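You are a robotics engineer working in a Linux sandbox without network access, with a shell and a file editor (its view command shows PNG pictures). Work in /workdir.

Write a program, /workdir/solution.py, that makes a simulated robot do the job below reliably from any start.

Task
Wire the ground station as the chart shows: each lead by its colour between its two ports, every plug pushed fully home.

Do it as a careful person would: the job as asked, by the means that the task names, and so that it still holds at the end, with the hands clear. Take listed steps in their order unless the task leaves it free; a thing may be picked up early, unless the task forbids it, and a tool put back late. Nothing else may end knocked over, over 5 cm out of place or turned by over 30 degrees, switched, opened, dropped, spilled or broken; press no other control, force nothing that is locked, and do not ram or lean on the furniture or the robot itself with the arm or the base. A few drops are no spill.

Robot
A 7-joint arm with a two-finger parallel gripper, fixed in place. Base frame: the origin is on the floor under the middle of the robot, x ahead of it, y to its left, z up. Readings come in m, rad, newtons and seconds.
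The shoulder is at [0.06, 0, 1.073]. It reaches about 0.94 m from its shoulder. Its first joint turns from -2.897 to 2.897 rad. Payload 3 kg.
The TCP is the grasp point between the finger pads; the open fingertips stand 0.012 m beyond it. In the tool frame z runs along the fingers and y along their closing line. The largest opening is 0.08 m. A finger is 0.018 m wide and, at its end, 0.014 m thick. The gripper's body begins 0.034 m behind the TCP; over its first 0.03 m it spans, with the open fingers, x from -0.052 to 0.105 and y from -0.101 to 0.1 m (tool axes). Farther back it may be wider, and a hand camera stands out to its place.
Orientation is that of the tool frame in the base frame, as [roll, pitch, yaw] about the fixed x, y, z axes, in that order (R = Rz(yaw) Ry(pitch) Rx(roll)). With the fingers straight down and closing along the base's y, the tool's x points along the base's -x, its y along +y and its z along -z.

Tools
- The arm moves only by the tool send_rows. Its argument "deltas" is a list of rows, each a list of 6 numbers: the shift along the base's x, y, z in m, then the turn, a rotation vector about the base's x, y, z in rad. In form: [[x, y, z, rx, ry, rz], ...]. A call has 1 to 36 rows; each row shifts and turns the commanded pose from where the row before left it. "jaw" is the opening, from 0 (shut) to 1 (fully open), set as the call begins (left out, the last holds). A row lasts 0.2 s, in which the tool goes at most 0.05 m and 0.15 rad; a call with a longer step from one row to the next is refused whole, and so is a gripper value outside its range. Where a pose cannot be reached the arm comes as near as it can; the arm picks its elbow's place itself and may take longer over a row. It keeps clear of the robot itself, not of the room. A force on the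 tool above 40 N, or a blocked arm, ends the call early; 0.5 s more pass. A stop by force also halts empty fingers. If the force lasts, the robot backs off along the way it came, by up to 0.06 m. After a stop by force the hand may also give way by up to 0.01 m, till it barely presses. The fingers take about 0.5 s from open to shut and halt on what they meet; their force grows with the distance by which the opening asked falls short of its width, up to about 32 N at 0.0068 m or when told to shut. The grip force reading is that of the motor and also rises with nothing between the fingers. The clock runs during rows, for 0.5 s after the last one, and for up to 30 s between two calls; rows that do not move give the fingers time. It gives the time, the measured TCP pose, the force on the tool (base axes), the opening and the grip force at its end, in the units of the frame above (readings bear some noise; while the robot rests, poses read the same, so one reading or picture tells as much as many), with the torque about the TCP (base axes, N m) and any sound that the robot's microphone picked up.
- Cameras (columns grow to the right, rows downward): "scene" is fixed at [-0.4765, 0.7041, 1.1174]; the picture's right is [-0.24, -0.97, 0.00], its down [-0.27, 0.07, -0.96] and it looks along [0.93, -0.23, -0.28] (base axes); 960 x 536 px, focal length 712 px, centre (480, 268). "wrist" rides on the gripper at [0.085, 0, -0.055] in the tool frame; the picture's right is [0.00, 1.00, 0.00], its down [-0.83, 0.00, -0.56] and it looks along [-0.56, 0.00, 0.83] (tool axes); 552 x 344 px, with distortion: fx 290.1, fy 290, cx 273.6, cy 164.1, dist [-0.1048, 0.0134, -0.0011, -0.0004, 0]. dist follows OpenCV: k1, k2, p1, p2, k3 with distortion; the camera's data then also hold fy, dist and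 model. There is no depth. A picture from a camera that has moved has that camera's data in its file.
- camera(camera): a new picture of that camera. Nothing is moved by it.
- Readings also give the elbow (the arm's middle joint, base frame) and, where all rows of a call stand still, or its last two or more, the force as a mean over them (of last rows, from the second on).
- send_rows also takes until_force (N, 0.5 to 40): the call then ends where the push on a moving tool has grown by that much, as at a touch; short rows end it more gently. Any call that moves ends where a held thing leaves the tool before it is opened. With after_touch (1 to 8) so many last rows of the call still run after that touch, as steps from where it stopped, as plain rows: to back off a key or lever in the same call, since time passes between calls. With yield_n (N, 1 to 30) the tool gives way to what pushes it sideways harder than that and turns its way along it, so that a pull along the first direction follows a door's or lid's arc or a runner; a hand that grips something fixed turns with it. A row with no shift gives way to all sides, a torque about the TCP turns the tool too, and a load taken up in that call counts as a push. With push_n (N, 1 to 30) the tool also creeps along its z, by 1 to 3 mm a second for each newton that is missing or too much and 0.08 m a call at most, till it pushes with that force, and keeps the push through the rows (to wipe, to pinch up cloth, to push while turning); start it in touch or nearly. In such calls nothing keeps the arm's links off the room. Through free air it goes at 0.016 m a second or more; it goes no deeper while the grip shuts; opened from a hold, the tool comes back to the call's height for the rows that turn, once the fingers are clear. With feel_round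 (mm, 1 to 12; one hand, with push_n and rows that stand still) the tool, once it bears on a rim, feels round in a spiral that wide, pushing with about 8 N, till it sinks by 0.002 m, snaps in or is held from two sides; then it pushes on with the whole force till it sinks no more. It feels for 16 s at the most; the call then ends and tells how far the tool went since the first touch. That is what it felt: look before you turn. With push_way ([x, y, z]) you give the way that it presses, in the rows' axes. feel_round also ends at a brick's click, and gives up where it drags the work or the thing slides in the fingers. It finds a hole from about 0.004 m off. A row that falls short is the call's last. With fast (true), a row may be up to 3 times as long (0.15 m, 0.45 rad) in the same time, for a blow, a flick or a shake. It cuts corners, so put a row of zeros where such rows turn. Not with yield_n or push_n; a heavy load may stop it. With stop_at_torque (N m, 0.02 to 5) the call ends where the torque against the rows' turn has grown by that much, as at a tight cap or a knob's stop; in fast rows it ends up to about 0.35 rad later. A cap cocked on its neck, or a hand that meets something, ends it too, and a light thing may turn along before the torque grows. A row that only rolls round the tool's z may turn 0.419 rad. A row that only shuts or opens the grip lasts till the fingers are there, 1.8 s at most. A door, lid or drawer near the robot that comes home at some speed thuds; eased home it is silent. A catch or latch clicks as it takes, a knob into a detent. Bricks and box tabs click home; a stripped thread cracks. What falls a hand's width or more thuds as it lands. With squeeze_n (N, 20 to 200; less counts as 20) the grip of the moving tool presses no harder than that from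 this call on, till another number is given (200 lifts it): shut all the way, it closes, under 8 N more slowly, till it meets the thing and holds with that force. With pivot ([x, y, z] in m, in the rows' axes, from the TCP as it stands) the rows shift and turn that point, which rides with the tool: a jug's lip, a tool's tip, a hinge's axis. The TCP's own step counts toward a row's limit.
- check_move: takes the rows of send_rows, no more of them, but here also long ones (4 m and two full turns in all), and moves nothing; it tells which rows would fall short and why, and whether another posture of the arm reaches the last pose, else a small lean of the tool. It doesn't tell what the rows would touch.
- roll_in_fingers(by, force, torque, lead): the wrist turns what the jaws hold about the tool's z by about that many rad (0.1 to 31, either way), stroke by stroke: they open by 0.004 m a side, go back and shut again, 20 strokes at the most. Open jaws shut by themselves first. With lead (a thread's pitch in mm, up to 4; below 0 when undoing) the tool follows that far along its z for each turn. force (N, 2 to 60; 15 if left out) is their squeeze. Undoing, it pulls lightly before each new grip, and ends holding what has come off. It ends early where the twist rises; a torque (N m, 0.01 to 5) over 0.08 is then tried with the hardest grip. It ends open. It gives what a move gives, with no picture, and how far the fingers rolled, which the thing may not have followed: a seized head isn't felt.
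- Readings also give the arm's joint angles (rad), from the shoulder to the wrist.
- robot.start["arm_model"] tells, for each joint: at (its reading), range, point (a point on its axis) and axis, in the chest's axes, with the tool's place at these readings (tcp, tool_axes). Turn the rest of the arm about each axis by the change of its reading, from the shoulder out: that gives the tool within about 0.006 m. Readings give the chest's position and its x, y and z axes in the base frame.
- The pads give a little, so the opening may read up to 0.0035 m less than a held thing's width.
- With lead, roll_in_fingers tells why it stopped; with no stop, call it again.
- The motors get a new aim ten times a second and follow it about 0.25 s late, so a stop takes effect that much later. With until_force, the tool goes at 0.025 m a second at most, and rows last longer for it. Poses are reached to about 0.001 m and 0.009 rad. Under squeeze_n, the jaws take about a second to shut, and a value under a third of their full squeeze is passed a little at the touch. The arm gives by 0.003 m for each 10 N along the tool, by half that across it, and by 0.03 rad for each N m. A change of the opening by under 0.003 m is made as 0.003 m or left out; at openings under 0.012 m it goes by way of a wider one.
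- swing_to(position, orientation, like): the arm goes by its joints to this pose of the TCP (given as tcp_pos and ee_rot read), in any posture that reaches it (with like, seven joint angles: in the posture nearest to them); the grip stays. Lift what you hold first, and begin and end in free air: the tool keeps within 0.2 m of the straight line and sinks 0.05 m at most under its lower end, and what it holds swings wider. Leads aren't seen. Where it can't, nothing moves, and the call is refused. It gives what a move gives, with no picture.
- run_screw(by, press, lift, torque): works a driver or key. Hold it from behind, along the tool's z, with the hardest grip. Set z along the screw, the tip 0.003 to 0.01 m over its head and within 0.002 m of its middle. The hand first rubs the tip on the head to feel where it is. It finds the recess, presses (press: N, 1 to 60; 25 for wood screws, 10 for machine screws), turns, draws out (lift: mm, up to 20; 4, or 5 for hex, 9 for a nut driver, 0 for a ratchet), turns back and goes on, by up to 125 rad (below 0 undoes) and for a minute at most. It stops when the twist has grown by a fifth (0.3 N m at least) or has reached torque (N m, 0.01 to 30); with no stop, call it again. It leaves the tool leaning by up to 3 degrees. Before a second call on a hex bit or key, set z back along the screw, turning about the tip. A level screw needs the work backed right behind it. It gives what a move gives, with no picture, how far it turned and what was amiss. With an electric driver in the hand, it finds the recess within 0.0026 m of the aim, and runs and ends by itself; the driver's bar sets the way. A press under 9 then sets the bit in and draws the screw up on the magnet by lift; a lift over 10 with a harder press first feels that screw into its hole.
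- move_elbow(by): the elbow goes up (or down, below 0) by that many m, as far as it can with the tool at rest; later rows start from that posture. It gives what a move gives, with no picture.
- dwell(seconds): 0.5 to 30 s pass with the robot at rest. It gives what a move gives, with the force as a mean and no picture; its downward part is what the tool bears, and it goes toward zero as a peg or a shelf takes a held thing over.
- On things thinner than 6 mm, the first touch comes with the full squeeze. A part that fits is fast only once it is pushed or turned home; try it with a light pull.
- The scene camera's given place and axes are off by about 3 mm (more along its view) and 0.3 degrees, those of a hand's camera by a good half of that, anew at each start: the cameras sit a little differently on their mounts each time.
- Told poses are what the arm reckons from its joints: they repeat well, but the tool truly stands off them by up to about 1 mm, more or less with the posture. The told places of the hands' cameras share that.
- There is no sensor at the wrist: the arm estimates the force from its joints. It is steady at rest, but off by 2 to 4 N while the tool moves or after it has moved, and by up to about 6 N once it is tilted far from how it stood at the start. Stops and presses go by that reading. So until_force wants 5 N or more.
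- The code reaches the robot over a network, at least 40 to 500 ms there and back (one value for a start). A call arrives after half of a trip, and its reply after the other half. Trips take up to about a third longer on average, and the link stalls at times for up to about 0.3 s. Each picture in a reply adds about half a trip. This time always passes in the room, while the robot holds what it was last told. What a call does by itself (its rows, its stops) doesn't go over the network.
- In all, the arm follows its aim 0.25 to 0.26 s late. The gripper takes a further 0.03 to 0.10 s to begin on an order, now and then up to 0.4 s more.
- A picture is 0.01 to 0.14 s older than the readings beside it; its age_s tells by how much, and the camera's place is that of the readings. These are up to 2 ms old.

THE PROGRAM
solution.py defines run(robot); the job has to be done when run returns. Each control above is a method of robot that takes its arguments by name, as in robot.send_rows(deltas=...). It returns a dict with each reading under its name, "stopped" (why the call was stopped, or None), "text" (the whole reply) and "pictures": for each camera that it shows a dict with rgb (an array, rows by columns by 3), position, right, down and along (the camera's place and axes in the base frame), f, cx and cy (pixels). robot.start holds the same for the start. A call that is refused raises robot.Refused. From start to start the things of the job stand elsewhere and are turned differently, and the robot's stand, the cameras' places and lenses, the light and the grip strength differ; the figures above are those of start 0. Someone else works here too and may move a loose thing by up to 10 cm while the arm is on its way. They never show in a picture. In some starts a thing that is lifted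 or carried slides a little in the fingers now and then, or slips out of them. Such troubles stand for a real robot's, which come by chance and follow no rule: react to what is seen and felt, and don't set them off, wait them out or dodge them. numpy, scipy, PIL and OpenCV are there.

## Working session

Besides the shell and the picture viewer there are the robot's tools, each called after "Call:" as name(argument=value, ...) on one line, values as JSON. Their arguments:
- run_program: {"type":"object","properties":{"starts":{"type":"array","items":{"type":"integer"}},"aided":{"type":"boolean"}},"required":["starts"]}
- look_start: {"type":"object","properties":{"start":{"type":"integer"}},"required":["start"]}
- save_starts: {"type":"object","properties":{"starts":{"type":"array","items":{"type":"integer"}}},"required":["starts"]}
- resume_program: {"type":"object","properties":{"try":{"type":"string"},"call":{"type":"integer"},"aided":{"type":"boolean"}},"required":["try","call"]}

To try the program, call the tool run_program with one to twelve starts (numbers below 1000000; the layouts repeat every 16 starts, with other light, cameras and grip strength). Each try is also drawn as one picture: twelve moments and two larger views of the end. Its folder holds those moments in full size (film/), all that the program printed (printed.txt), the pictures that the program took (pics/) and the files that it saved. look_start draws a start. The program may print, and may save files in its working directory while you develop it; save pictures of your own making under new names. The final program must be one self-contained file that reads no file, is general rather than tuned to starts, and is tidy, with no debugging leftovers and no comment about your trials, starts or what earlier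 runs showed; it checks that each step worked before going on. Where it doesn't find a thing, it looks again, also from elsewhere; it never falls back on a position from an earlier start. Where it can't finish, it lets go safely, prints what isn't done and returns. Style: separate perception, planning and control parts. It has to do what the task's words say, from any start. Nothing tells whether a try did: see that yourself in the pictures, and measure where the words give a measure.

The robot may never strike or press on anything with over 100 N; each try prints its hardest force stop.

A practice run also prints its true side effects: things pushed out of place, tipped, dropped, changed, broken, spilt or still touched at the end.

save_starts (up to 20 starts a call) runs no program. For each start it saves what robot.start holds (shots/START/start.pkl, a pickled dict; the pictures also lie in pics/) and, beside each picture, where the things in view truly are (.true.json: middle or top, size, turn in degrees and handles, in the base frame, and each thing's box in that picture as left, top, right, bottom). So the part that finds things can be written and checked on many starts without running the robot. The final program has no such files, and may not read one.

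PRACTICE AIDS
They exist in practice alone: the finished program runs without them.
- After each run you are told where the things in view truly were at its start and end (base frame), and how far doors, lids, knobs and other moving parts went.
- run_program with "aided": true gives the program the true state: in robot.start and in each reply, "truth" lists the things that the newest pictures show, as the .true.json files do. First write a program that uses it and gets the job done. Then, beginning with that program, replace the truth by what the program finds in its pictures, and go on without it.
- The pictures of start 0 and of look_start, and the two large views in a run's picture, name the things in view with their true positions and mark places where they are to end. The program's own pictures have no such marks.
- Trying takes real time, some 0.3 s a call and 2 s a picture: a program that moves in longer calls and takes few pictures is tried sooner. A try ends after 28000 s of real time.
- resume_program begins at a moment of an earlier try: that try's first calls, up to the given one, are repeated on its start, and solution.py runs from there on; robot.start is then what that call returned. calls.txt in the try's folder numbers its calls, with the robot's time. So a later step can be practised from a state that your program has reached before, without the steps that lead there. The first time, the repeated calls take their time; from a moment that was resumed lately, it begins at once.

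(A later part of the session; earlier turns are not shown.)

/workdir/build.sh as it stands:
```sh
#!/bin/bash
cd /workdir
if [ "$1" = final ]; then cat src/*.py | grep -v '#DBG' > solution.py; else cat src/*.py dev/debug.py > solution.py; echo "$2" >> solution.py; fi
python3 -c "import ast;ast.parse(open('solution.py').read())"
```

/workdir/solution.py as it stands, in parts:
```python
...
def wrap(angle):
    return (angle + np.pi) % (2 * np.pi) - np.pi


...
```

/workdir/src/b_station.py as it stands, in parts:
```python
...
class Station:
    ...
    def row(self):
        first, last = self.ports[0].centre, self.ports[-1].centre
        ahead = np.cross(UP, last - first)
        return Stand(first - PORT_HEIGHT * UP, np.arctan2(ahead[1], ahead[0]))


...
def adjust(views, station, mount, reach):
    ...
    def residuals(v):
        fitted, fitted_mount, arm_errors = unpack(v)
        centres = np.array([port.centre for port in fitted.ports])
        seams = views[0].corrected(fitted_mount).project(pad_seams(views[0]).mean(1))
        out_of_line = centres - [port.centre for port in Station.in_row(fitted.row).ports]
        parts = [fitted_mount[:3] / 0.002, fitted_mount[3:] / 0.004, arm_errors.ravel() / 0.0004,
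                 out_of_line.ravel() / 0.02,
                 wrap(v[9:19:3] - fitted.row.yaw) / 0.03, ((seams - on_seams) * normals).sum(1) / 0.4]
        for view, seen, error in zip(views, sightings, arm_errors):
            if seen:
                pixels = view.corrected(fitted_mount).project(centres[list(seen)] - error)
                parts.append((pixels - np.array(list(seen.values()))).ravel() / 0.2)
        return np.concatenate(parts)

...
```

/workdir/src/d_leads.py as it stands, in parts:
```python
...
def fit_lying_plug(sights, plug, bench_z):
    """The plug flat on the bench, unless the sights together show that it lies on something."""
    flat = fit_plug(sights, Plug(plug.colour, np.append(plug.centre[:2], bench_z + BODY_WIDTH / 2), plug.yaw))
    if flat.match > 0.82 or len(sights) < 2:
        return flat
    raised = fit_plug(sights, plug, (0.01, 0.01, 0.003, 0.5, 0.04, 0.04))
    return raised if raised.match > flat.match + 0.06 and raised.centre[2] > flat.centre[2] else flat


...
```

```bash
cd /workdir && cat src/e_plan.py
```

```text
# ======================================================================================
# Planning
# ======================================================================================

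SHOULDER = np.array([0.06, 0.0, 1.073])
WRIST_REACH = 0.710         # shoulder to wrist with the elbow all but straight
FINGER_TIP, FINGER_HALF_WIDTH, FINGER_THICKNESS = 0.012, 0.009, 0.014
GRIP_OPENING = 0.023
GRASP_LIMIT = 3.5           # a grasp that costs more is too likely to catch something else
RUN_INS = {0.0: 0.0, 0.035: 1.3, 0.05: 1.7, -0.04: 2.2, -0.055: 2.6}    # cost by how far ahead the fingers land
USUAL_TILT = 0.2
CARRY_HEIGHT, CARRY_LANE = 0.07, 0.11    # a held plug travels this high and at least this far from the row
APPROACH_HEIGHT = 0.10      # and comes to its port from this height
HOIST_HEIGHT = 0.49         # held this high by one plug, a lead hangs clear of the bench and the other cords
LANDING_HEIGHT = 0.40       # held this high, its other plug has come down on the bench
HOIST_TILT, TRAVEL_TILT = 0.5, -0.15
CORD_TRAIL = 0.04           # the cord leaves a held plug this far behind the TCP
TAUT_SPAN = 0.38            # from there to the lead's other plug, when that begins to be drawn along
REST_AREA = ((-0.25, 0.10, 0), (ROW_LENGTH + 0.02, 0.23, 0))     # where plugs may be laid, in the row's frame
LANDING_AREA = ((-0.20, 0.14, 0), (ROW_LENGTH, 0.24, 0))         # where a hoisted lead's other plug may come to lie
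IN_THE_WAY = 0.04           # a loose plug this near a lead's ports, along the row, would end up under its cord
BERTH = 0.055               # the width of bench that a plug set aside takes

HAND_POINTS = np.vstack([
    lattice((-0.024, -0.102, 0.035), (0.024, 0.102, 0.035), 0.008),     # the body's underside
    lattice((-0.032, -0.102, 0.060), (0.032, 0.102, 0.100), 0.020),     # the body
    lattice((0.030, -0.018, 0.039), (0.053, 0.018, 0.090), 0.012),      # the box on its front
    lattice((-0.106, -0.018, 0.034), (-0.040, 0.018, 0.090), 0.012),    # the camera
    lattice((-0.055, -0.055, 0.120), (0.055, 0.055, 0.240), 0.030)])    # the wrist


def finger_points(opening):
    tip = lattice((-FINGER_HALF_WIDTH, 0, -FINGER_TIP), (FINGER_HALF_WIDTH, FINGER_THICKNESS, 0.008), 0.007)
    root = lattice((-0.010, 0.012, 0.022), (0.010, 0.030, 0.022), 0.007)
    finger = np.vstack([tip, root]) + (0, opening / 2, 0)
    return np.vstack([finger, finger * (1, -1, 1)])


def bearing_of(point):
    return float(np.arctan2(point[1], point[0] - SHOULDER[0]))


def within_reach(pose):
    """Whether the arm reaches the pose, with the wrist's last joint short of its stops."""
    up = pose.axes[:, 2]
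    to_shoulder = SHOULDER - pose.position - 0.207 * up
    rise = to_shoulder @ up
    return (np.hypot(np.linalg.norm(to_shoulder - rise * up) - 0.088, rise) < WRIST_REACH
            and -1.7 < pose.yaw - bearing_of(pose.position) < 3.3)


def drawn_within_reach(view):
    """A pose to look from, drawn toward the robot and tipped away from it as far as the reach asks."""
    for _ in range(15):
        if not within_reach(view):
            view = replace(view.shifted(-0.01 * heading(bearing_of(view.position))), tilt=view.tilt + 0.04)
    return view


class Room:
    """What the hand has to keep off: the devices with screen and aerials, the chart, and the plugs that are in."""

    def __init__(self, station, seated):
        self.station, self.row = station, station.row
        self.boxes, numbers = [], itertools.count()
        for kind, stand in zip(DEVICE_TYPES, station.stands):
            boxes = [((-kind.width / 2, -kind.depth, -0.1), (kind.width / 2, 0, CASE_HEIGHT))]
            boxes += {"monitor": [((-0.066, -0.075, 0), (0.066, -0.034, 0.150))],
                      "receiver": [((-0.066, -0.072, 0), (0.066, -0.044, 0.152))],
                      "hub": [((-0.25, -0.40, 0), (0.35, -0.120, 0.360))]}.get(kind.name, [])
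            boxes += [((offset - 0.007, 0, PORT_HEIGHT - 0.007), (offset + 0.007, 0.039, PORT_HEIGHT + 0.007))
                      for _, offset, _ in kind.ports if next(numbers) in seated]
            self.boxes.append((stand, np.array(boxes)))

    def clearance(self, points):
        gaps = []
        for stand, boxes in self.boxes:
            local = stand.local(points)[:, None]
            beyond = np.maximum(np.maximum(boxes[:, 0] - local, local - boxes[:, 1]), 0)
            gaps.append(np.sqrt((beyond ** 2).sum(2).min()))
        return min(gaps)

    def admits(self, pose, opening, margin=0.003):
        body = pose.position + HAND_POINTS @ pose.axes.T
        fingers = pose.position + finger_points(opening) @ pose.axes.T
        return (within_reach(pose) and body[:, 2].min() > self.station.bench_z + 0.014
                and self.clearance(np.vstack([body, fingers])) > margin)

    def admits_descent(self, pose, opening):
        return all(self.admits(pose.shifted(rise * UP), opening) for rise in (0, 0.03, 0.06))


def tip_drop(pose, opening):
    """How far below the TCP the lowest corner of the fingertips lies."""
    half = opening / 2 + FINGER_THICKNESS
    return -(box_corners((-FINGER_HALF_WIDTH, -half, -FINGER_TIP), (FINGER_HALF_WIDTH, half, 0)) @ pose.axes[2]).min()


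def wrist_yaws(yaw, row):
    """The heading as the wrist can reach it, going round one way or the other."""
    turned = row.yaw + wrap(yaw - row.yaw)
    return turned, turned + 2 * np.pi


def seat_pose(room, hold, port):
    """The pose in which the held plug is home in the port; None if the hand can't be there."""
    for roll in (0.0, 0.12, -0.12, 0.24, -0.24):
        pose = Pose(np.zeros(3), wrist_yaws(port.yaw, room.row)[0], -hold.pitch, roll)
        pose = pose.shifted(Plug.seated(hold.colour, port).centre - pose.axes @ hold.offset)
        if room.admits(pose, GRIP_OPENING, 0.0015):
            return pose
    return None


@dataclass(frozen=True)
class Grasp:
    """The fingers come down run_in ahead of the pose and slide into it, which pushes a neighbouring plug away."""
    pose: Pose
    opening: float
    run_in: float = 0.0
    cost: float = 0.0

    @property
    def landing(self):
        return self.pose.shifted(self.run_in * heading(self.pose.yaw))

    def lands_on(self, points):
        """Whether the fingertips would come down on one of the points, or astride it."""
        right, out, up = Stand(self.landing.position - FINGER_TIP * self.pose.axes[:, 2], self.pose.yaw).local(points).T
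        return ((abs(right) < self.opening / 2 + FINGER_THICKNESS + 0.002) & (abs(out) < FINGER_HALF_WIDTH + 0.003)
                & (up > 0)).any()


def finger_tracks(pose, inner, opening, z):
    """Points at height z that the fingertips come down on or sweep over as they shut to inner."""
    side = lattice((-0.011, inner, 0), (0.011, opening / 2 + FINGER_THICKNESS, 0), 0.002)
    flat = replace(pose, tilt=0.0, roll=0.0)
    tips = pose.position - FINGER_TIP * pose.axes[:, 2]
    return np.append(tips[:2], z) + np.vstack([side, side * (1, -1, 1)]) @ flat.axes.T


def lowered_to(pose, opening, floor):
    """The pose with the fingertips just at the floor's height, still astride the line that it was on."""
    rise = floor + tip_drop(pose, opening) - pose.position[2]
    return pose.shifted(rise * (UP + np.tan(pose.roll) * np.cross(heading(pose.yaw), UP)))


def grasp_options(plug, clutter, for_port):
    """The ways to take a plug, the cheapest first, by how unusual each is and by what lies across the plug."""
    along = np.arange(-0.03, 0.026, 0.002)
    covered = clutter(np.array([plug.along(x) + 0.006 * UP for x in along]))
    tilts = (USUAL_TILT, 0.15, 0.28, 0.36) if for_port else (USUAL_TILT, 0.32, 0.05, -0.15, -0.35)
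    backs = {back: 60 * abs(back - 0.002) + covered @ np.where(abs(along + back) < 0.0105, 1.5, 0.25)
             for back in ((0.002, 0.0, 0.005, 0.008) if for_port else (0.002, 0.008, -0.004, -0.009))}
    options = itertools.product((0,) if for_port else (0, np.pi), (0, 0.15, -0.15, 0.3, -0.3), tilts,
                                (0, 0.12, -0.12), backs, (0.0015, 0.005), RUN_INS)
    return sorted((0.3 * flip + 3 * abs(skew) + 2 * abs(tilt - USUAL_TILT) + 5 * abs(roll) + backs[back]
                   + 100 * (rise - 0.0015) + RUN_INS[run_in], flip, skew, tilt, roll, back, rise, run_in)
                  for flip, skew, tilt, roll, back, rise, run_in in options)


def plan_grasp(room, bench, plug, port, limit):
    """The best grasp on a plug's grip: one that can go on into the port or, without a port, any that moves it."""
    bench_z, clutter, tops, best = room.station.bench_z, bench.clutter_round(plug), bench.tops_round(plug), None
    for cost, flip, skew, tilt, roll, back, rise, run_in in grasp_options(plug, clutter, bool(port)):
        if cost >= limit:
            break
        opening = GRIP_OPENING + 0.02 * abs(skew)
        for yaw in wrist_yaws(plug.yaw + flip + skew, room.row):
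            pose = Pose(plug.along(-back), yaw, tilt + np.clip(plug.pitch * np.cos(flip), -0.4, 0.15), roll)
            pose = lowered_to(pose, opening, max(bench_z + rise, plug.centre[2] - BODY_WIDTH / 2))
            grasp = Grasp(pose, opening, run_in * np.cos(flip))
            if not within_reach(pose) or grasp.lands_on(tops):
                continue
            in_way = clutter(finger_tracks(grasp.landing, 0.008, opening, bench_z + 0.004)).mean()
            total = cost + in_way * (15 if rise > 0.004 else 40)
            if (total < limit and all(room.admits_descent(p, opening) for p in (grasp.landing, pose))
                    and (not port or seat_pose(room, Hold.taken(plug, pose), port))):
                best, limit = replace(grasp, cost=total), total
    return best


def grasp_in_port(room, colour, port):
    """The grasp on a plug that is home in the port; None if the hand can't be there."""
    pose = seat_pose(room, Hold(colour, np.array([0.0, 0.0, -0.008]), -USUAL_TILT), port)
    return pose and Grasp(pose, GRIP_OPENING)


@dataclass(frozen=True)
class Step:
    """Take the plug to the port of this number or, with no port, lay it in the berth, a stretch along the row.

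    The lead's other plug, its mate, should end near the place mate_to along the row; None leaves it as it is.
    """
    plug: Plug
    mate: Plug
    grasp: Grasp
    port: int = None
    berth: tuple = (-np.inf, np.inf)
    mate_to: float = None


def plan_rest(room, bench, step, near):
    """The pose in which to lay down the step's plug: near a point, on bare bench, in its berth, facing the row."""
    row, plug, pose = room.row, step.plug, step.grasp.pose
    foot = np.append(plug.centre[:2], room.station.bench_z)
    places = lattice(*REST_AREA, 0.01)
    spots = row.at(*places.T)
    costs = (30 * bench.value(cv2.blur(bench.occupied(plug.colour, 0.4), (29, 33)), spots)
             + 4 * np.linalg.norm(spots - near, axis=1) + 6 * abs(places[:, 1] - 0.16)
             + 50 * abs(places[:, 0] - places[:, 0].clip(*step.berth)))
    if step.mate and step.mate.seat:
        costs += 50 * np.maximum(np.linalg.norm(spots - step.mate.centre, axis=1) + CORD_TRAIL - TAUT_SPAN, 0)
    for spot in spots[costs.argsort()[:400]]:
        if not within_reach(Pose(spot + 0.05 * UP + 0.02 * row.ahead, row.yaw, USUAL_TILT)):
            continue
        for off in (0, 0.5, -0.5, 1, -1):
            for yaw in wrist_yaws(pose.yaw + row.yaw + off - plug.yaw, row):
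                rest = replace(pose, position=spot + turn((yaw - pose.yaw) * UP) @ (pose.position - foot), yaw=yaw)
                if room.admits_descent(rest, GRIP_OPENING):
                    return rest
    return pose


def strides(points):
    return np.linalg.norm(np.diff(points, axis=0), axis=1)


def polyline(corners):
    return np.vstack([np.linspace(a, b, int(length / 0.004) + 2)
                      for a, b, length in zip(corners, corners[1:], strides(corners))])


def dragged(point, path):
    """The track of a loose plug whose cord is drawn along the path."""
    track = [point]
    for puller in path:
        way = puller - track[-1]
        track.append(track[-1] + way * max(1 - TAUT_SPAN / np.linalg.norm(way), 0))
    return np.array(track)


def drag_cost(bench, step, goal):
    """The risk in carrying a plug low to a goal, its loose mate trailing.

    Leads that touch may be wound round each other, a mate drawn over cords catches on them, and one that ends on the
    wrong side leaves a twist in the cord.
    """
    row, occupied = bench.row, bench.occupied(step.plug.colour, 0)
    start, end = row.local(np.array([step.plug.centre, goal]))[:, 0]
    path = polyline([step.plug.centre, row.at(end, CARRY_LANE, 0), goal]) - CORD_TRAIL * row.ahead
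    track = dragged(step.mate.centre, path)
    (before, _, _), (after, out, _) = row.local(track[[0, -1]])
    crossings = int((start < before) != (end < after)) + int((end < after) != (end < step.mate_to))
    cost = (0.5 * strides(path).sum() + 6 * bench.touches_others(step.plug.colour) + 1.5 * abs(after - step.mate_to)
            + crossings ** 2 + 200 * strides(track) @ bench.value(cv2.blur(occupied, (7, 7)), track[1:]))
    if strides(track).sum() > 0.01:
        cost += 30 * bench.value(cv2.blur(occupied, (29, 33)), track[-1]) + 20 * max(CARRY_LANE - out, 0)
    return cost


def plan_hoist(bench, step, goal):
    """Lifts the whole lead free, sets the mate down on bare bench and lays the cord out in a bow toward the goal.

    Returns the cost and the poses to pass through.
    """
    row = bench.row

    def hung_over(right, out, height, tilt=HOIST_TILT):
        return Pose(row.at(right, out - CORD_TRAIL, height), row.yaw, tilt)

    end = row.local(goal)[:2] + (0, CORD_TRAIL)
    places = lattice(*LANDING_AREA, 0.01)
    apart = (places[:, 0] - end[0]) * np.sign(step.mate_to - end[0])
    crowding = bench.value(cv2.GaussianBlur(bench.occupied(step.plug.colour, 0), (0, 0), 14), row.at(*places.T))
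    costs = (2 + 35 * crowding + 1.5 * abs(places[:, 0] - step.mate_to) + 6 * abs(places[:, 1] - 0.18)
             + 3 * (apart < 0) + 100 * abs(abs(apart) - abs(apart).clip(BERTH, 0.29)))
    ways = np.column_stack([0.4 * np.sign(end[0] - places[:, 0]), np.full(len(places), 0.9)])
    landings = places[:, :2] - 0.035 * ways     # the mate tips over the way that its cord is laid
    best = next((k for k in costs.argsort() if within_reach(hung_over(*landings[k], HOIST_HEIGHT))), costs.argmin())
    landing, way, chord = landings[best], ways[best], end - landings[best]
    outward = min((CORD_LENGTH ** 2 - chord @ chord) / (2 * (CORD_LENGTH - chord @ way)), 0.16)
    right, out, _ = row.local((step.mate or step.plug).centre)
    poses = (hung_over(right, max(out, CARRY_LANE + CORD_TRAIL), HOIST_HEIGHT), hung_over(*landing, HOIST_HEIGHT),
             hung_over(*landing, LANDING_HEIGHT),
             hung_over(*landing + outward * way, LANDING_HEIGHT - outward, 0.1))
    return costs[best], [drawn_within_reach(pose) for pose in poses]


def plan_route(bench, step, goal):
    """The safer way to bring the step's plug toward a goal, as its cost and the poses to pass through."""
    if step.mate_to is None or abs(wrap(step.grasp.pose.yaw - step.plug.yaw)) > np.pi / 2:
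        return 0.0, []
    dragging = drag_cost(bench, step, goal) if step.mate else np.inf
    return min((dragging, []), plan_hoist(bench, step, goal), key=lambda route: route[0])


class Planner:
    """Chooses the steps.

    A lead drawn from under another one hooks it, and hooks add up to knots. So the leads are wired one at a time,
    and those that a finished cord would come to lie on are set aside beforehand.
    """

    def __init__(self, station, wiring):
        self.station, self.wiring = station, wiring
        self.pairs = {colour: [n for n, c in enumerate(wiring) if c == colour] for colour in COLOURS}
        self.seated = set()     # the numbers of the ports that have their plug
        self.tries = Counter()  # steps spent on each colour since one of its plugs last went in
        self.misses = []        # places where a grasp came to nothing

    @property
    def room(self):
        return Room(self.station, self.seated)

    def room_without(self, number):
        return Room(self.station, self.seated - {number})

    def seated_plug(self, number):
        return Plug.seated(self.wiring[number], self.station.ports[number])

    def note_seated(self, number):
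        self.seated.add(number)
        self.tries[self.wiring[number]] = 0

    def free_ports(self, colour):
        return [n for n in self.pairs[colour] if n not in self.seated]

    def other_port(self, number):
        return sum(self.pairs[self.wiring[number]]) - number

    def open_leads(self):
        return sorted((c for c in COLOURS if self.free_ports(c)), key=lambda c: sum(self.pairs[c]))

    def along_row(self, thing):
        return self.station.row.local(thing.centre)[0]

    def stretch(self, colours, plugs=()):
        """The part of the row that these leads' ports and these plugs take up."""
        places = [self.along_row(t) for t in [self.station.ports[n] for c in colours for n in self.pairs[c]] + [*plugs]]
        return min(places), max(places)

    def mate_of(self, bench, plug):
        mates = [self.seated_plug(n) for n in self.pairs[plug.colour] if n in self.seated]
        return next(iter(mates + [p for p in bench.plugs_of(plug.colour) if p is not plug]), None)

    def grasp(self, bench, plug, limit, port=None):
        """The best grasp within a limit that shrinks for a plug that was missed before or isn't seen clearly."""
        misses = sum(np.linalg.norm((plug.centre - miss)[:2]) < 0.012 for miss in self.misses)
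        return plan_grasp(self.room, bench, plug, port, limit - 2 * misses - 4 * max(0.75 - plug.match, 0))

    def berths(self, bench, leads):
        """The plugs that lie where earlier leads will run, each with its berth; those that go farthest come first."""
        berths, filled = [], {-1: 0, 1: 0}
        for k in range(len(leads) - 1, 0, -1):
            left, right = self.stretch(leads[:k])
            plugs = bench.plugs_of(leads[k])
            rightward = right + IN_THE_WAY + 2 * BERTH < REST_AREA[1][0] and all(
                self.along_row(p) > (left + right) / 2 for p in plugs)
            side, end = (1, right) if rightward else (-1, left)
            for plug in sorted(plugs, key=lambda p: side * self.along_row(p)):
                margin = IN_THE_WAY + BERTH * filled[side]
                if side * (self.along_row(plug) - end) < margin - 0.012 * filled[side]:
                    berths.append((plug, end + side * (margin + 0.02), side))
                    filled[side] += 1
        return berths[::-1]

    def clearing_step(self, bench, leads):
        berths = self.berths(bench, leads)
        for plug, edge, side in berths:
            grasp = self.tries[plug.colour] < 4 and self.grasp(bench, plug, GRASP_LIMIT)
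            if grasp:
                mate = self.mate_of(bench, plug)
                return Step(plug, mate, grasp, berth=tuple(sorted((edge, side * np.inf))),
                            mate_to=next((place for other, place, _ in berths if other is mate), None))
        return None

    def wiring_step(self, bench, colour, limit):
        """Takes a plug of the lead to a port, or first to a place where it can be taken properly."""
        ports, choices = self.station.ports, []
        for plug in bench.plugs_of(colour):
            mate = self.mate_of(bench, plug)
            for number in self.free_ports(colour):
                grasp = self.grasp(bench, plug, limit, ports[number])
                if grasp:
                    mate_to = None if mate and mate.seat else self.along_row(ports[self.other_port(number)])
                    step = Step(plug, mate, grasp, number, mate_to=mate_to)
                    choices.append((grasp.cost + plan_route(bench, step, ports[number].centre)[0], step))
        if choices:
            return min(choices, key=lambda choice: choice[0])[1]
        for plug in bench.plugs_of(colour):
            grasp = self.grasp(bench, plug, limit)
            if grasp:
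                return Step(plug, self.mate_of(bench, plug), grasp)
        return None

    def fresh_start(self, colour):
        """Takes a half-wired lead by its seated plug, to hoist it free, lay it anew and plug it in again."""
        for number in self.seated.intersection(self.pairs[colour]):
            grasp = grasp_in_port(self.room_without(number), colour, self.station.ports[number])
            return grasp and Step(self.seated_plug(number), None, grasp, number,
                                  mate_to=self.along_row(self.station.ports[self.other_port(number)]))
        return None

    def conflicts(self, bench, colour):
        """How many other loose plugs the lead's cord would bury, and how many it would pass on its way."""
        others = np.array([self.along_row(p) for p in bench.loose if p.colour != colour])
        return tuple(int(((left - IN_THE_WAY / 2 < others) & (others < right + IN_THE_WAY / 2)).sum())
                     for left, right in (self.stretch([colour]), self.stretch([colour], bench.plugs_of(colour))))

    def leads_in_turn(self, bench):
        """The open leads: a half-wired one first, then those with the fewest conflicts."""
        return sorted(self.open_leads(), key=lambda c: (len(self.free_ports(c)), self.conflicts(bench, c)))

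    def next_step(self, bench):
        """The next step for the lead whose turn it is; None if there is no good one."""
        colour = self.leads_in_turn(bench)[0]
        if len(self.free_ports(colour)) == 1:
            return self.wiring_step(bench, colour, GRASP_LIMIT) if self.tries[colour] < 3 else None
        clearing = self.clearing_step(bench, self.open_leads())
        if clearing and (clearing.plug.colour != colour or any(self.conflicts(bench, colour))):
            return clearing
        return self.wiring_step(bench, colour, GRASP_LIMIT) or clearing

    def way_round(self, bench):
        """A step for when there is no good one: a fresh start, another lead or, at the last, a poorer grasp."""
        leads = self.leads_in_turn(bench)
        steps = itertools.chain(map(self.fresh_start, leads),
                                (self.wiring_step(bench, colour, limit * GRASP_LIMIT)
                                 for limit in (1, 2, 4) for colour in leads))
        return next(filter(None, steps), None)
```

```bash
cd /workdir && cat src/f_arm.py src/g_job.py
```

```text
# ======================================================================================
# Control: the arm
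# ======================================================================================

STILL = np.zeros(6)
FULL_OPENING = 0.08
GIVE = 0.00015      # metres per newton across the tool


class Arm:
    """The robot's controls, with the commanded pose kept track of and the wrist camera's mount applied."""

    def __init__(self, robot):
        self.robot = robot
        self.reading = robot.start
        self.aim = Pose.of(self.reading, 0.0)
        self.mount = np.zeros(6)
        self.sounds = ""

    @property
    def pose(self):
        return Pose.of(self.reading, self.aim.yaw)

    @property
    def opening(self):
        return self.reading["gripper_width"]

    @property
    def force(self):
        return np.array(self.reading["contact_force"])

    def send(self, rows, end, **options):
        """Sends rows that lead to the pose end; says whether they all ran.

        Stops and presses shift the commanded pose, so the aim is then taken anew from the readings.
        """
        self.reading = self.robot.send_rows(deltas=[[float(v) for v in row] for row in rows], **options)
        self.sounds += str(self.reading.get("heard") or "")
        self.aim = end
        cut_short = bool(self.reading["stopped"]) or "out of reach" in self.reading["text"]
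        if cut_short or "push_n" in options or not self.is_at(end):
            self.aim = self.pose
        LOG(' send',len(rows),{k:round(v,2) for k,v in options.items() if k not in('push_way','pivot')},'t',self.reading['time_s'],'err',((self.pose.position-end.position)*1e3).round(1),round(self.pose.angle_to(end),3),'F',self.force.round(1),'w',self.opening,self.reading.get('heard') or '',(self.reading['stopped'] or '')[:150],'q',np.round(self.reading['joint angles'],1),self.reading.get('out of reach, approached as far as the arm can') and 'SHORT '+self.reading.get('out of reach, approached as far as the arm can') or '')  #DBG
        return not cut_short

    @property
    def elbow_lean(self):
        """How far the upper arm has rolled from the posture with the elbow upright."""
        return abs(self.reading["joint angles"][2])

    def raise_elbow(self):
        """Brings the elbow back up with the tool at rest, before its drift runs the shoulder into its stops."""
        with contextlib.suppress(self.robot.Refused):
            self.reading = self.robot.move_elbow(by=0.3)
        LOG('NOTE elbow',np.round(self.reading['joint angles'][:3],1))  #DBG

    def swing(self, pose):
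        """Goes to the pose by the joints, into the posture with the elbow upright; stays put if there is no way."""
        bearing = bearing_of(pose.position)
        angles = Rotation.from_matrix(pose.axes @ TOOL_TO_LEVEL).as_euler("xyz")
        with contextlib.suppress(self.robot.Refused):
            self.reading = self.robot.swing_to(position=pose.position.tolist(), orientation=angles.tolist(),
                                               like=[bearing, -0.3, 0.0, 2.4, 0.0, 1.1, bearing - pose.yaw])
            self.aim = Pose.of(self.reading, pose.yaw)
        LOG('NOTE swing',np.round(self.reading['joint angles'],1),self.reading['stopped'])  #DBG

    def is_at(self, pose):
        return np.linalg.norm(self.pose.position - pose.position) < 0.004 and self.pose.angle_to(pose) < 0.035

    def move(self, *poses, step=0.04, **options):
        """Goes through the poses in straight lines; says whether it got there without a stop."""
        path = [self.aim]
        for pose in poses:
            last = path[-1]
            distance = np.linalg.norm(pose.position - last.position)
            count = int(np.ceil(max(distance / step, last.angle_to(pose) / 0.14, 1)))
            path += [last.toward(pose, (k + 1) / count) for k in range(count)]
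        rows = [np.append(b.position - a.position, Rotation.from_matrix(b.axes @ a.axes.T).as_rotvec())
                for a, b in zip(path, path[1:])]
        for k in range(0, len(rows), 36):
            if not self.send(rows[k:k + 36], path[min(k + 36, len(rows))], **options):
                return False
        return True

    def settle(self, pose, tolerance, free_way=np.zeros(3)):
        """Takes out what the arm falls short of a pose by, but not along free_way; says whether it is there."""
        for _ in range(4):
            error = pose.position - self.pose.position
            error -= (error @ free_way) * free_way
            if np.linalg.norm(error) < tolerance and self.is_at(pose):
                break
            if not self.move(replace(pose, position=self.aim.position + 0.8 * error) if self.is_at(pose) else pose):
                break
        return self.is_at(pose)

    def touch_down(self, by, force=7):
        """Goes down by so much or till it bears on something; returns how far short it stayed."""
        goal = self.aim.shifted(-by * UP)
        for _ in range(3):
            before = self.force[2]
            if self.move(goal, until_force=force) or self.force[2] - before > 3:
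                break
        return self.pose.position[2] - goal.position[2]

    def relax(self):
        """Backs off by as much as the arm is sprung."""
        self.move(self.aim.shifted(GIVE * self.force))
        self.aim = self.pose

    def set_opening(self, opening):
        self.send([STILL], self.aim, jaw=opening / FULL_OPENING)

    def press(self, way, force, rows=3, **options):
        """Creeps along a way till the tool pushes with the force."""
        self.send([STILL] * rows, self.aim, push_n=force, push_way=way.tolist(), **options)

    def press_turning(self, way, force, rotation, centre):
        """Presses along a way while the tool turns by a rotation vector about a point."""
        self.send([np.append(np.zeros(3), rotation / 2)] * 2 + [STILL] * 7, self.aim, push_n=force,
                  push_way=way.tolist(), pivot=(centre - self.pose.position).tolist())

    def raw_look(self):
        reply = self.robot.camera(camera="wrist")
        TRUTH[:] = reply.get('truth') or []; PICS.append(dict(reply['pictures']['wrist'],rgb=None,hand=(astuple(self.pose),self.opening))); LOG('  pic',len(PICS)-1)  #DBG
        return balanced(View.of(reply["pictures"]["wrist"], (self.pose, self.opening)))

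    def look(self):
        return self.raw_look().corrected(self.mount)



# ======================================================================================
# Control: the job
# ======================================================================================

class GiveUp(Exception):
    """The job can't go on; the text says why."""


# Places for the hand: right, out and up from the first port's foot; turn from the row's heading; tilt.
CLEAR_PLACE = (ROW_LENGTH / 2, 0.22, 0.35, 0.0, -0.1)
ROW_VIEWS = ((0.276, 0.2, 0.25, 0.0, 0.35), (0.276, 0.16, 0.3, 0.0, 0.2), (0.25, 0.24, 0.32, 0.0, 0.3))
CALIBRATION_VIEWS = (
    (0.10, 0.11, 0.13, 0.6, 0.3), (0.024, 0.08, 0.09, 0.0, 0.2), (0.12, 0.08, 0.16, -0.5, -0.1),
    (0.182, 0.08, 0.09, 0.0, 0.2), (0.358, 0.08, 0.09, 0.0, 0.2), (0.43, 0.08, 0.16, 0.6, -0.1),
    (0.528, 0.08, 0.09, 0.0, 0.2), (0.42, 0.11, 0.13, -0.45, 0.3))
CHART_VIEWS = ((0.24, 0.07, 0.42, 0.0, 0.55), (0.2, 0.05, 0.38, 0.0, 0.6), (0.28, 0.12, 0.45, 0.0, 0.55),
               (0.24, 0.09, 0.33, 0.0, 0.7))
SURVEY_VIEWS = tuple((right, 0.185, 0.22, 0.0, -0.3) for right in (-0.09, 0.115, 0.32, 0.525))
SEARCH_VIEWS = ((-0.2, 0.27, 0.24, 0.3, -0.3), (-0.05, 0.14, 0.2, 0.0, -0.35), (0.1, 0.27, 0.24, 0.0, -0.4),
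                (0.15, 0.09, 0.18, 0.0, -0.4), (0.33, 0.09, 0.18, 0.0, -0.4), (0.38, 0.27, 0.24, 0.0, -0.4),
                (0.56, 0.14, 0.22, 0.0, -0.35))
SNAG_FORCE = 7
LEAST_GRIP = 0.0105         # a smaller opening shows that no plug is in the fingers
RELEASE_OPENING = 0.04      # wide enough for a plug that its cord turns not to wedge between the fingers
MOST_STEPS = 45


def row_pose(row, right, out, up, yaw, tilt):
    return Pose(row.at(right, out, up), row.yaw + yaw, tilt)


class Job:
    def __init__(self, robot):
        self.arm = Arm(robot)
        self.row = None
        self.station = None
        self.planner = None

    @property
    def room(self):
        return self.planner.room

    def sight(self):
        return Sight(self.arm.look(), self.station, [self.planner.seated_plug(n) for n in self.planner.seated])

    def height_of(self, pose):
        return pose.position[2] - self.row.origin[2]

    def at_height(self, pose, height):
        return pose.shifted((height - self.height_of(pose)) * UP)

    def rise(self, pose):
        """Takes the empty hand straight up; a cord that catches on a finger is shed by dipping and stepping aside."""
        arm = self.arm
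        for aside in (-self.row.ahead, self.row.right, -2 * self.row.right):
            if arm.move(pose, until_force=2 * SNAG_FORCE) or not arm.reading["stopped"]:
                return
            LOG('NOTE shed',round(self.height_of(arm.aim),3))  #DBG
            dipped = self.at_height(arm.aim, max(self.height_of(arm.aim) - 0.04, CARRY_HEIGHT))
            arm.move(dipped, dipped.shifted(0.03 * aside), until_force=SNAG_FORCE)
            pose = self.at_height(arm.aim, self.height_of(pose))
        arm.move(pose)

    def go_over(self, pose, height=0.16, jaw=1):
        """Takes the empty hand to a pose at no less than the height; a posture that bars the way is mended."""
        arm = self.arm
        for attempt in range(2):
            raised = [self.at_height(p, height) for p in (arm.aim, pose) if self.height_of(p) < height]
            if self.height_of(arm.aim) < height:
                self.rise(raised.pop(0))
            if attempt or arm.elbow_lean > 1.0:
                arm.move(row_pose(self.row, *CLEAR_PLACE))
                arm.swing(row_pose(self.row, *CLEAR_PLACE))
            if arm.move(*raised, pose, step=0.049, jaw=jaw):
                return True
        return False

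    def go_to_view(self, place, height=0.16):
        return self.go_over(drawn_within_reach(row_pose(self.row, *place)), height)

    # ----- looking

    def sight_row(self):
        """The row of devices, roughly: from the fixed camera, or else from the hand's as the arm turns about."""
        arm = self.arm
        row = find_row(balanced(View.of(arm.robot.start["pictures"]["scene"])))
        for bearing in (0.0, 0.7, 1.4, -0.7, -1.4):
            if row:
                break
            arm.move(Pose(SHOULDER + 0.4 * heading(bearing), bearing, 0.3), jaw=1)
            row = find_row(arm.look())
        if not row:
            raise GiveUp("the devices were not found")
        return row

    def measure_station(self):
        arm, self.row = self.arm, self.sight_row()
        for place in ROW_VIEWS:
            self.go_to_view(place)
            views = [arm.raw_look()]
            row = find_row(views[0])
            if not row:
                continue
            station = place_devices(views[0], row)
            self.row = station.row
            for close_place in CALIBRATION_VIEWS:
                self.go_to_view(close_place, 0.08)
                views.append(arm.raw_look())
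            for reach in (0.012, 0.008, 0.003):
                station, arm.mount, counts = adjust(views, station, arm.mount, reach)
            LOG('station',(arm.mount*1e3).round(1),round(station.bench_z,4),counts); STATE.update(mount=arm.mount,stands=[(s.origin,s.yaw) for s in station.stands])  #DBG
            if min(counts) >= 2:
                self.station, self.row = station, station.row
                return
        raise GiveUp("the ports could not be measured")

    def read_wiring(self):
        for place in CHART_VIEWS:
            self.go_to_view(place)
            wiring = read_chart(self.arm.look(), self.station)
            LOG('chart',wiring)  #DBG
            if wiring:
                self.planner = Planner(self.station, wiring)
                return
        raise GiveUp("the chart could not be read")

    def survey(self, places):
        """The bench with its loose plugs, seen from these places; ports seen empty count as free again."""
        planner, sights = self.planner, []
        for place in places[::-1] if self.row.local(self.arm.aim.position)[0] > ROW_LENGTH / 2 else places:
            self.go_to_view(place)
            sights.append(self.sight())
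        bench = BenchMap(sights, self.station)
        emptied = {n for n in planner.seated if bench.shows_empty(self.station.ports[n], planner.wiring[n])}
        planner.seated -= emptied
        for colour in COLOURS:
            bench.find_plugs(colour, len(planner.free_ports(colour)))
        LOG('== map',len(MAPS),10-len(planner.seated),' '.join(p.colour[0]+SHOW(self.station,p) for p in bench.loose)); MAPS.append(bench); emptied and LOG('NOTE emptied',emptied)  #DBG
        return bench

    def look_closer(self, bench, step):
        """Goes over the step's plug and plans its grasp anew; None if the plug isn't as it seemed."""
        if not self.go_over(step.grasp.pose.shifted(0.07 * UP), jaw=0.6):
            return None
        if step.plug.seat:
            return step
        sight = self.sight()
        plug = fit_lying_plug([sight] + bench.sights_of(step.plug.centre)[:2], step.plug, self.station.bench_z)
        plug = fit_plug([sight], plug)
        LOG(' closer',SHOW(self.station,plug),((plug.centre-step.plug.centre)*1e3).round(1),VERSUS(plug.colour,plug.centre,plug.axes))  #DBG
        if plug.match < 0.55:
            return None
        port = None if step.port is None else self.station.ports[step.port]
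        grasp = plan_grasp(self.room, bench, plug, port, max(step.grasp.cost, GRASP_LIMIT) + 1)
        return grasp and replace(step, plug=plug, grasp=grasp)

    def inspect_seats(self):
        """The plugs that aren't seen to be home, as how far each stands out by its port's number."""
        ports, proud = self.station.ports, {}
        for stand, kind in zip(self.station.stands, DEVICE_TYPES):
            self.go_to_view((kind.middle, 0.045, 0.13, 0.0, -0.35))
            sight = self.sight()
            for number in self.planner.seated:
                if abs(stand.local(ports[number].centre)[0]) < kind.width / 2:
                    by, match = stand_out(sight, self.planner.seated_plug(number))
                    LOG('insp',f'{number}:{by*1e3:.1f}/{match*100:.0f}')  #DBG
                    if by > 0.002 or match < 0.4:
                        proud[number] = np.clip(by, 0, ports[number].pin)
        return proud

    # ----- handling a plug

    def take(self, grasp):
        """Shuts the fingers at the grasp; says whether they hold a plug alone. If not they are open again."""
        arm, above = self.arm, grasp.landing.shifted(0.035 * UP)
        LOG(' grasp',round(grasp.cost,2),np.round([grasp.pose.yaw-self.station.row.yaw,grasp.pose.tilt,grasp.pose.roll],2),round(self.height_of(grasp.pose),4))  #DBG
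        if not (arm.move(above, step=0.012, jaw=grasp.opening / FULL_OPENING) and arm.settle(above, 0.001)):
            return False
        if arm.touch_down(0.035) > 0.005:
            return False
        grasp.run_in and LOG('NOTE run-in',round(grasp.run_in,3),round(grasp.cost,1))  #DBG
        if grasp.run_in and not arm.move(arm.aim.shifted(-grasp.run_in * heading(arm.aim.yaw)), until_force=SNAG_FORCE):
            return False
        arm.set_opening(0)
        if LEAST_GRIP < arm.opening < (0.017 if grasp.cost < 1 else 0.0142):
            return True
        arm.set_opening(max(grasp.opening, arm.opening + 0.006))
        return False

    def carry(self, *poses):
        """Moves with a plug in the fingers; stops short and says so if its cord catches or it slips out."""
        arm = self.arm
        for pose in poses:
            free = arm.force
            for attempt in itertools.count():
                arrived = arm.move(pose, until_force=SNAG_FORCE)
                if arm.opening < LEAST_GRIP:
                    return False
                if arrived:
                    break
                if np.linalg.norm(arm.force - free) > SNAG_FORCE - 1.5 or attempt == 4:
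                    return False
            if 0.55 < arm.elbow_lean < np.pi / 2:
                arm.raise_elbow()
            if self.height_of(pose) > 0.2: LOG('  high',(self.row.local(pose.position)*1e3).round(),round(pose.tilt,2)); STATE.get('peek') and arm.robot.camera(camera='scene')  #DBG
        return True

    def in_lane(self, pose):
        """The pose moved to the height and the lane in which plugs are carried."""
        outward = -max(CARRY_LANE - self.row.local(pose.position)[1], 0) * self.row.ahead
        return self.at_height(pose, CARRY_HEIGHT).shifted(outward)

    def lift(self):
        return self.carry(self.arm.aim.shifted(0.012 * UP), self.in_lane(self.arm.aim))

    def put_down(self, bench, step):
        """Lays the held plug in the step's berth, drawing it backward at the last so that it lies straight.

        Next to a loose mate it is first raised, which gathers the cord in from where it trails.
        """
        arm, mate = self.arm, step.mate
        rest = plan_rest(self.room, bench, step, arm.aim.position)
        route = plan_route(bench, step, rest.position)[1]
        LOG('NOTE rest',(self.station.row.local(rest.position)[:2]*1e3).round(),'HOIST' if route else '')  #DBG
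        over = self.at_height(rest, CARRY_HEIGHT).shifted(0.02 * self.row.ahead)
        slack = 0 if route or not mate or mate.seat else TAUT_SPAN - 0.1 - np.linalg.norm(mate.centre - rest.position)
        gather = [self.at_height(over, slack), over] if slack > 2 * CARRY_HEIGHT else []
        if not self.carry(*route, over, *gather, rest.shifted(0.012 * UP)) and arm.opening > LEAST_GRIP:
            self.carry(self.at_height(replace(rest, position=arm.aim.position), self.height_of(rest) + 0.012))
        if arm.opening > LEAST_GRIP:
            arm.touch_down(0.011)
        arm.set_opening(RELEASE_OPENING)

    def bring_before(self, home, port, route):
        """Carries the plug along the route and down to just before the port, from above the cords that bow there."""
        ahead = heading(port.yaw)
        lane = self.at_height(Pose(home.position - 0.1 * ahead, home.yaw, TRAVEL_TILT), APPROACH_HEIGHT)
        ready = home.shifted(-(port.pin + 0.005) * ahead)
        over = self.at_height(ready, APPROACH_HEIGHT - 0.01).shifted(-0.012 * ahead)
        return (self.carry(*route, lane, over, ready.shifted(0.004 * (UP - ahead)), ready)
                and self.arm.settle(ready, 0.0004, ahead))

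    def straighten(self, home, port, force):
        """Pushes on while tipping the hand about the port's mouth, back toward the port's axis.

        A plug that has pitched in the fingers jams in the port, and its pin leads the hand up or down from that axis.
        """
        pose, face = self.arm.pose, Stand(port.centre, port.yaw)
        by = np.clip((pose.position - home.position)[2] / 0.02, -0.06, 0.06)
        if not self.room.admits(replace(home, tilt=pose.tilt + by), GRIP_OPENING, 0.0015):
            by = 0.0
        self.arm.press_turning(face.ahead, force, by * face.right, port.centre)
        LOG('NOTE rock',round(by,3))  #DBG

    def push_home(self, home, port):
        """Pushes the held plug into the port; says whether it snapped home there."""
        arm, ahead = self.arm, heading(port.yaw)

        def gap():
            LOG('  at',(Stand(home.position,port.yaw).local(arm.pose.position)*1e3).round(1),(arm.force@Stand(home.position,port.yaw).axes).round(1),np.round(arm.reading.get('mean force',0),1))  #DBG
            return (home.position - arm.pose.position) @ ahead

        def snapped():
            return arm.sounds.rfind("snap") > arm.sounds.rfind("pop")

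        arm.sounds = ""
        arm.move(arm.aim.shifted((gap() + 0.001) * ahead), until_force=7)
        gap()  #DBG
        arm.press(ahead, 20, rows=8)
        if gap() > port.pin - 0.003 and not snapped():
            arm.relax()
            arm.press(ahead, 20, feel_round=4)
        for force in (24, 30, 30):
            if gap() < port.pin - 0.002 and not snapped():
                self.straighten(home, port, force)
        gap()  #DBG
        arm.relax()
        LOG(' done',snapped(),arm.sounds,round(gap(),4))  #DBG
        return snapped() and gap() < 0.008

    def draw_back(self, port):
        self.arm.move(self.arm.aim.shifted(-(port.pin + 0.01) * heading(port.yaw)), step=0.008)

    def let_go_in(self, port):
        self.arm.set_opening(GRIP_OPENING)
        self.arm.move(self.arm.aim.shifted(0.04 * UP - 0.01 * heading(port.yaw)), step=0.02)

    def plug_in(self, bench, step):
        """Puts the plug just taken in the step's port and lets go; if it won't go in, it is laid down nearby."""
        arm, port = self.arm, self.station.ports[step.port]
        home = seat_pose(self.room, Hold.taken(step.plug, arm.pose), port)
        route = plan_route(bench, step, port.centre)[1]
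        LOG(' hold',HOLD(Hold.taken(step.plug, arm.pose),arm.pose)); route and LOG('NOTE HOIST',(self.row.local(route[2].position)[:2]*1e3).round())  #DBG
        if step.plug.seat:
            self.draw_back(port)
        if self.lift() and home and self.bring_before(home, port, route):
            if self.push_home(home, port):
                self.planner.note_seated(step.port)
                self.let_go_in(port)
                return
            self.draw_back(port)
        LOG(' REFUSED',arm.opening)  #DBG
        if arm.opening > LEAST_GRIP:
            self.carry(self.in_lane(arm.aim))
            self.put_down(bench, replace(step, mate=step.mate and step.mate.seat and step.mate, mate_to=None))

    def carry_out(self, bench, planned):
        """Does one step. Whatever comes of it, the hand is empty afterward."""
        planner = self.planner
        planner.tries[planned.plug.colour] += 1
        step = self.look_closer(bench, planned)
        if not (step and self.take(step.grasp)):
            planner.misses.append(planned.plug.centre)
            LOG(' MISS')  #DBG
        elif step.port is None:
            self.lift()
            self.put_down(bench, step)
        else:
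            planner.seated.discard(step.port)
            self.plug_in(bench, step)

    def press_again(self, number, standing_out):
        """Takes a plug that stands out of its port where it is, and pushes it home."""
        port = self.station.ports[number]
        home = grasp_in_port(self.planner.room_without(number), self.planner.wiring[number], port)
        if home:
            grasp = replace(home, pose=home.pose.shifted(-standing_out * heading(port.yaw)))
            if self.go_over(grasp.pose.shifted(0.06 * UP), jaw=0.4) and self.take(grasp):
                self.push_home(home.pose, port)
                self.let_go_in(port)

    # ----- the whole job

    def find_step(self):
        """The bench and the next step, or None when every port has its plug.

        With no good step in sight it looks again from elsewhere, and only then takes a way round.
        """
        planner = self.planner
        for places in (SURVEY_VIEWS, SEARCH_VIEWS):
            bench = self.survey(places)
            if not planner.open_leads():
                return bench, None
            step = planner.next_step(bench)
            if step:
                return bench, step
        step = planner.way_round(bench)
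        LOG('NOTE way round')  #DBG
        if not step:
            raise GiveUp("no plug that is still loose can be taken")
        return bench, step

    def wire(self):
        presses = Counter()
        for _ in range(MOST_STEPS):
            bench, step = self.find_step()
            if step:
                LOG(' choices',[(step.plug.colour,int(1e3*self.station.row.local(step.plug.centre)[0]),step.port,0,round(float(step.grasp.cost),1))])  #DBG
                self.carry_out(bench, step)
                continue
            proud = self.inspect_seats()
            if not proud:
                return
            if all(presses[number] >= 2 for number in proud):
                raise GiveUp("pressing again did not help at " + ", ".join(self.station.ports[n].name for n in proud))
            presses.update(list(proud))
            for number, by in proud.items():
                self.press_again(number, by)
        raise GiveUp("too many steps came to nothing")

    def withdraw(self):
        """Lets go of anything still held, low over the bench, and takes the hand clear."""
        arm = self.arm
        if self.row:
            if arm.reading["grasp_force"] > 5 and LEAST_GRIP < arm.opening < GRIP_OPENING - 0.003:
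                arm.touch_down(self.height_of(arm.aim) - FINGER_TIP - 0.003)
                arm.set_opening(RELEASE_OPENING)
            self.go_to_view(CLEAR_PLACE)

    def undone(self):
        if not self.planner:
            return "no lead is plugged in"
        missing = [f"no {self.planner.wiring[number]} plug in {port.name}"
                   for number, port in enumerate(self.station.ports) if number not in self.planner.seated]
        return "; ".join(missing) or "not every plug is seen to be fully home"


def run(robot):
    job = Job(robot)
    STATE['job'] = job  #DBG
    try:
        job.measure_station()
        job.read_wiring()
        job.wire()
        print("All five leads are wired as the chart shows.")
    except (GiveUp, robot.Refused) as trouble:
        print(f"Not finished, as {trouble}: {job.undone()}.")
    with contextlib.suppress(robot.Refused):
        job.withdraw()
```

```bash
cd /workdir && python3 - <<'E'
p='src/d_leads.py'
s=open(p).read()
old="""    return raised if raised.match > flat.match + 0.06 and raised.centre[2] > flat.centre[2] else flat
"""
new="""    propped = raised.centre[2] - flat.centre[2] > (0 if abs(raised.pitch) > 0.1 else 0.003)
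    return raised if propped and raised.match > flat.match + 0.06 else flat
"""
assert old in s
open(p,'w').write(s.replace(old,new))
p='src/b_station.py'
s=open(p).read()
old="""        parts = [fitted_mount[:3] / 0.002, fitted_mount[3:] / 0.004, arm_errors.ravel() / 0.0004,
                 out_of_line.ravel() / 0.02,
                 wrap(v[9:19:3] - fitted.row.yaw) / 0.03, ((seams - on_seams) * normals).sum(1) / 0.4]
"""
new="""        parts = [fitted_mount[:3] / 0.002, fitted_mount[3:] / 0.004, arm_errors.ravel() / 0.0004,
                 out_of_line.ravel() / 0.02, wrap(v[9:19:3] - fitted.row.yaw) / 0.03,
                 ((seams - on_seams) * normals).sum(1) / 0.4]
"""
assert old in s
open(p,'w').write(s.replace(old,new))
E
./build.sh final && awk 'length>120' solution.py; grep -n "LOG\|STATE\|DBG\|truth\|TRUTH\|PICS\|MAPS\|open(" solution.py; python3 -m pyflakes solution.py 2>&1 | head; wc -l solution.py
python3 - <<'E'
import ast,re,collections
s=open('/workdir/solution.py').read()
t=ast.parse(s)
names=[]
for n in ast.walk(t):
    if isinstance(n,(ast.FunctionDef,ast.ClassDef)): names.append(n.name)
for n in t.body:
    if isinstance(n,ast.Assign):
        for x in ast.walk(n.targets[0]):
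            if isinstance(x,ast.Name): names.append(x.id)
for n in set(names):
    if len(re.findall(r'\b'+n+r'\b',s))<2: print('unused',n)
E
grep -n -B1 -A3 '^$' solution.py | awk 'BEGIN{c=0} /^[0-9]+:$/{c++; if(c>2) print "3 blank at",$0; next} {c=0}' | head; cat dev/steps.py dev/closeups.py
```

```text
python3.13: No module named pyflakes
1757 solution.py
3 blank at 1379:
import sys,glob,json,numpy as np,cv2
sys.path.insert(0,'/workdir')
sys.dont_write_bytecode=True
import solution as S
for run in sorted(r for p in sys.argv[1:] for r in glob.glob(f'/workdir/runs/{p}_start*')):
    calls=[l.split() for l in open(run+'/calls.txt') if l[0].isdigit()]
    cams=[(int(c[0]),float(c[1])) for c in calls if c[3]=='camera']
    pics=sorted(glob.glob(run+'/pics/*_wrist.json'),key=lambda s:int(s.split('/')[-1].split('_')[0]))[1:]
    assert len(pics)==len(cams),(len(pics),len(cams))
    out=[];since=0
    for k in range(10,len(cams)-1):
        j=json.load(open(pics[k])); z=j['position'][2]-0.74
        if z<0.2 and k<len(cams)-4:
            rgb=cv2.imread(pics[k][:-4]+'png')[...,::-1]
            v=S.View.of(dict(j,rgb=rgb))
            tool=v.axes@np.array([[0,1,0],[-0.83,0,-0.56],[-0.56,0,0.83]])
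            tcp=v.position-tool@np.array([0.085,0,-0.055])
            u,w=np.rint(v.project(np.append(tcp[:2],0.75))).astype(int)
            r,g,b=np.median(rgb[max(w-4,0):w+5,u-3:u+4].reshape(-1,3),0)+1
            c='R' if r>1.9*g else 'B' if b>1.5*r else 'G' if g>1.3*r else 'Y' if g>1.9*b else 'W' if b>0.8*r else '?'
            out.append(f"{'' if since==4 else '['+str(since)+']'}{c}{cams[k+1][0]-cams[k][0]-1}@{pics[k].split('/')[-1].split('_')[0]}"); since=0
        else: since+=1
    print(run[-3:],len(out),' '.join(out),since)
import sys,glob
from PIL import Image, ImageDraw
runs=sorted(glob.glob(f'/workdir/runs/{sys.argv[1]}_start*'))
W,H=330,170
M=Image.new('RGB',(W*4,H*len(runs)))
for r,run in enumerate(runs):
    for c,f in enumerate(sorted(glob.glob(run+'/pics/*_wrist.png'),key=lambda s:int(s.split('/')[-1].split('_')[0]))[-4:]):
        im=Image.open(f).convert('RGB').rotate(180).crop((111,70,441,240))
        if c==0: ImageDraw.Draw(im).text((3,3),run.split('/')[-1],fill=(255,0,255))
        M.paste(im,(c*W,r*H))
M.save('/tmp/m.png')
```

```bash
cd /workdir && python3 - <<'E'
import glob
for p in sorted(glob.glob('src/*.py')):
    s=open(p).read()
    print(p,repr(s[:12]),repr(s[-20:]))
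E
python3 - <<'E'
p='/workdir/src/f_arm.py'
s=open(p).read().rstrip('\n')+'\n\n'
open(p,'w').write(s)
E
./build.sh final; grep -n -B4 '^# =====' solution.py | grep -v '# ' | head -80; cp solution.py old/final_055.py; cp -r src old/src_055; md5sum solution.py; ls runs | tail -3; df -h /workdir | tail -1
```

```text
src/a_base.py '"""Wires the' 'ype(np.int32)), 1)\n\n'
src/b_station.py '\n# =========' 'T)\n    return mask\n\n'
src/c_chart.py '\n# =========' '(COLOURS) else None\n'
src/d_leads.py '\n# =========' 'ctan2(up, forward))\n'
src/e_plan.py '\n# =========' 'None, steps), None)\n'
src/f_arm.py '\n# =========' 'rected(self.mount)\n\n'
src/g_job.py '\n\n# ========' '     job.withdraw()\n'
14-from scipy.ndimage import gaussian_filter1d, map_coordinates
15-from scipy.optimize import least_squares
16-from scipy.spatial.transform import Rotation
17-
--
193-def paint_hull(mask, view, points):
194-    cv2.fillConvexPoly(mask, cv2.convexHull(np.rint(view.project(points)).astype(np.int32)), 1)
195-
196-
--
424-        paint_hull(mask, view, pose.position + corners @ pose.axes.T)
425-    return mask
426-
427-
--
506-    wiring = [lines[columns[numbers.index(n)]] if n in numbers else "white" for n in range(len(places))]
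507-    pins = {(colour, port.pin) for colour, port in zip(wiring, station.ports)}
508-    return wiring if misfit(numbers) < 0.007 and len(pins) == len(COLOURS) else None
509-
--
817-        """The hold that comes of shutting the fingers at the pose: they centre the plug and turn it square."""
818-        forward, _, up = plug.axes[:, 0] @ pose.axes
819-        return cls(plug.colour, (plug.centre - pose.position) @ pose.axes * (1, 0, 1), np.arctan2(up, forward))
820-
--
1249-                                (self.wiring_step(bench, colour, limit * GRASP_LIMIT)
1250-                                 for limit in (1, 2, 4) for colour in leads))
1251-        return next(filter(None, steps), None)
1252-
--
1376-        return self.raw_look().corrected(self.mount)
1377-
1378-
1379-
254c016f3b33a462ef00c951fdb9fa0c  solution.py
054_start1111
054_start1174
054_start8
/dev/vda        252G  5.9G   76G   8% /
```

```bash
cd /workdir && python3 - <<'E'
import glob
for p in sorted(glob.glob('src/*.py')):
    s=open(p).read().strip('\n')+'\n'
    if not p.endswith('a_base.py'): s='\n\n'+s
    open(p,'w').write(s)
E
./build.sh final; grep -n -B3 '^# =====' solution.py | grep -c '^[0-9]*-$'; python3 - <<'E'
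s=open('/workdir/solution.py').read()
print('\n\n\n\n' in s, s.count('\n\n\n# ====='), s.count('# =====' )//2)
E
cp solution.py old/final_055.py; rm -r old/src_055; cp -r src old/src_055; md5sum solution.py; python3 -B -c "import solution"
```

```text
13
False 6 7
28d91a25aa6f6bdb018c9ed847bdd063  solution.py
```

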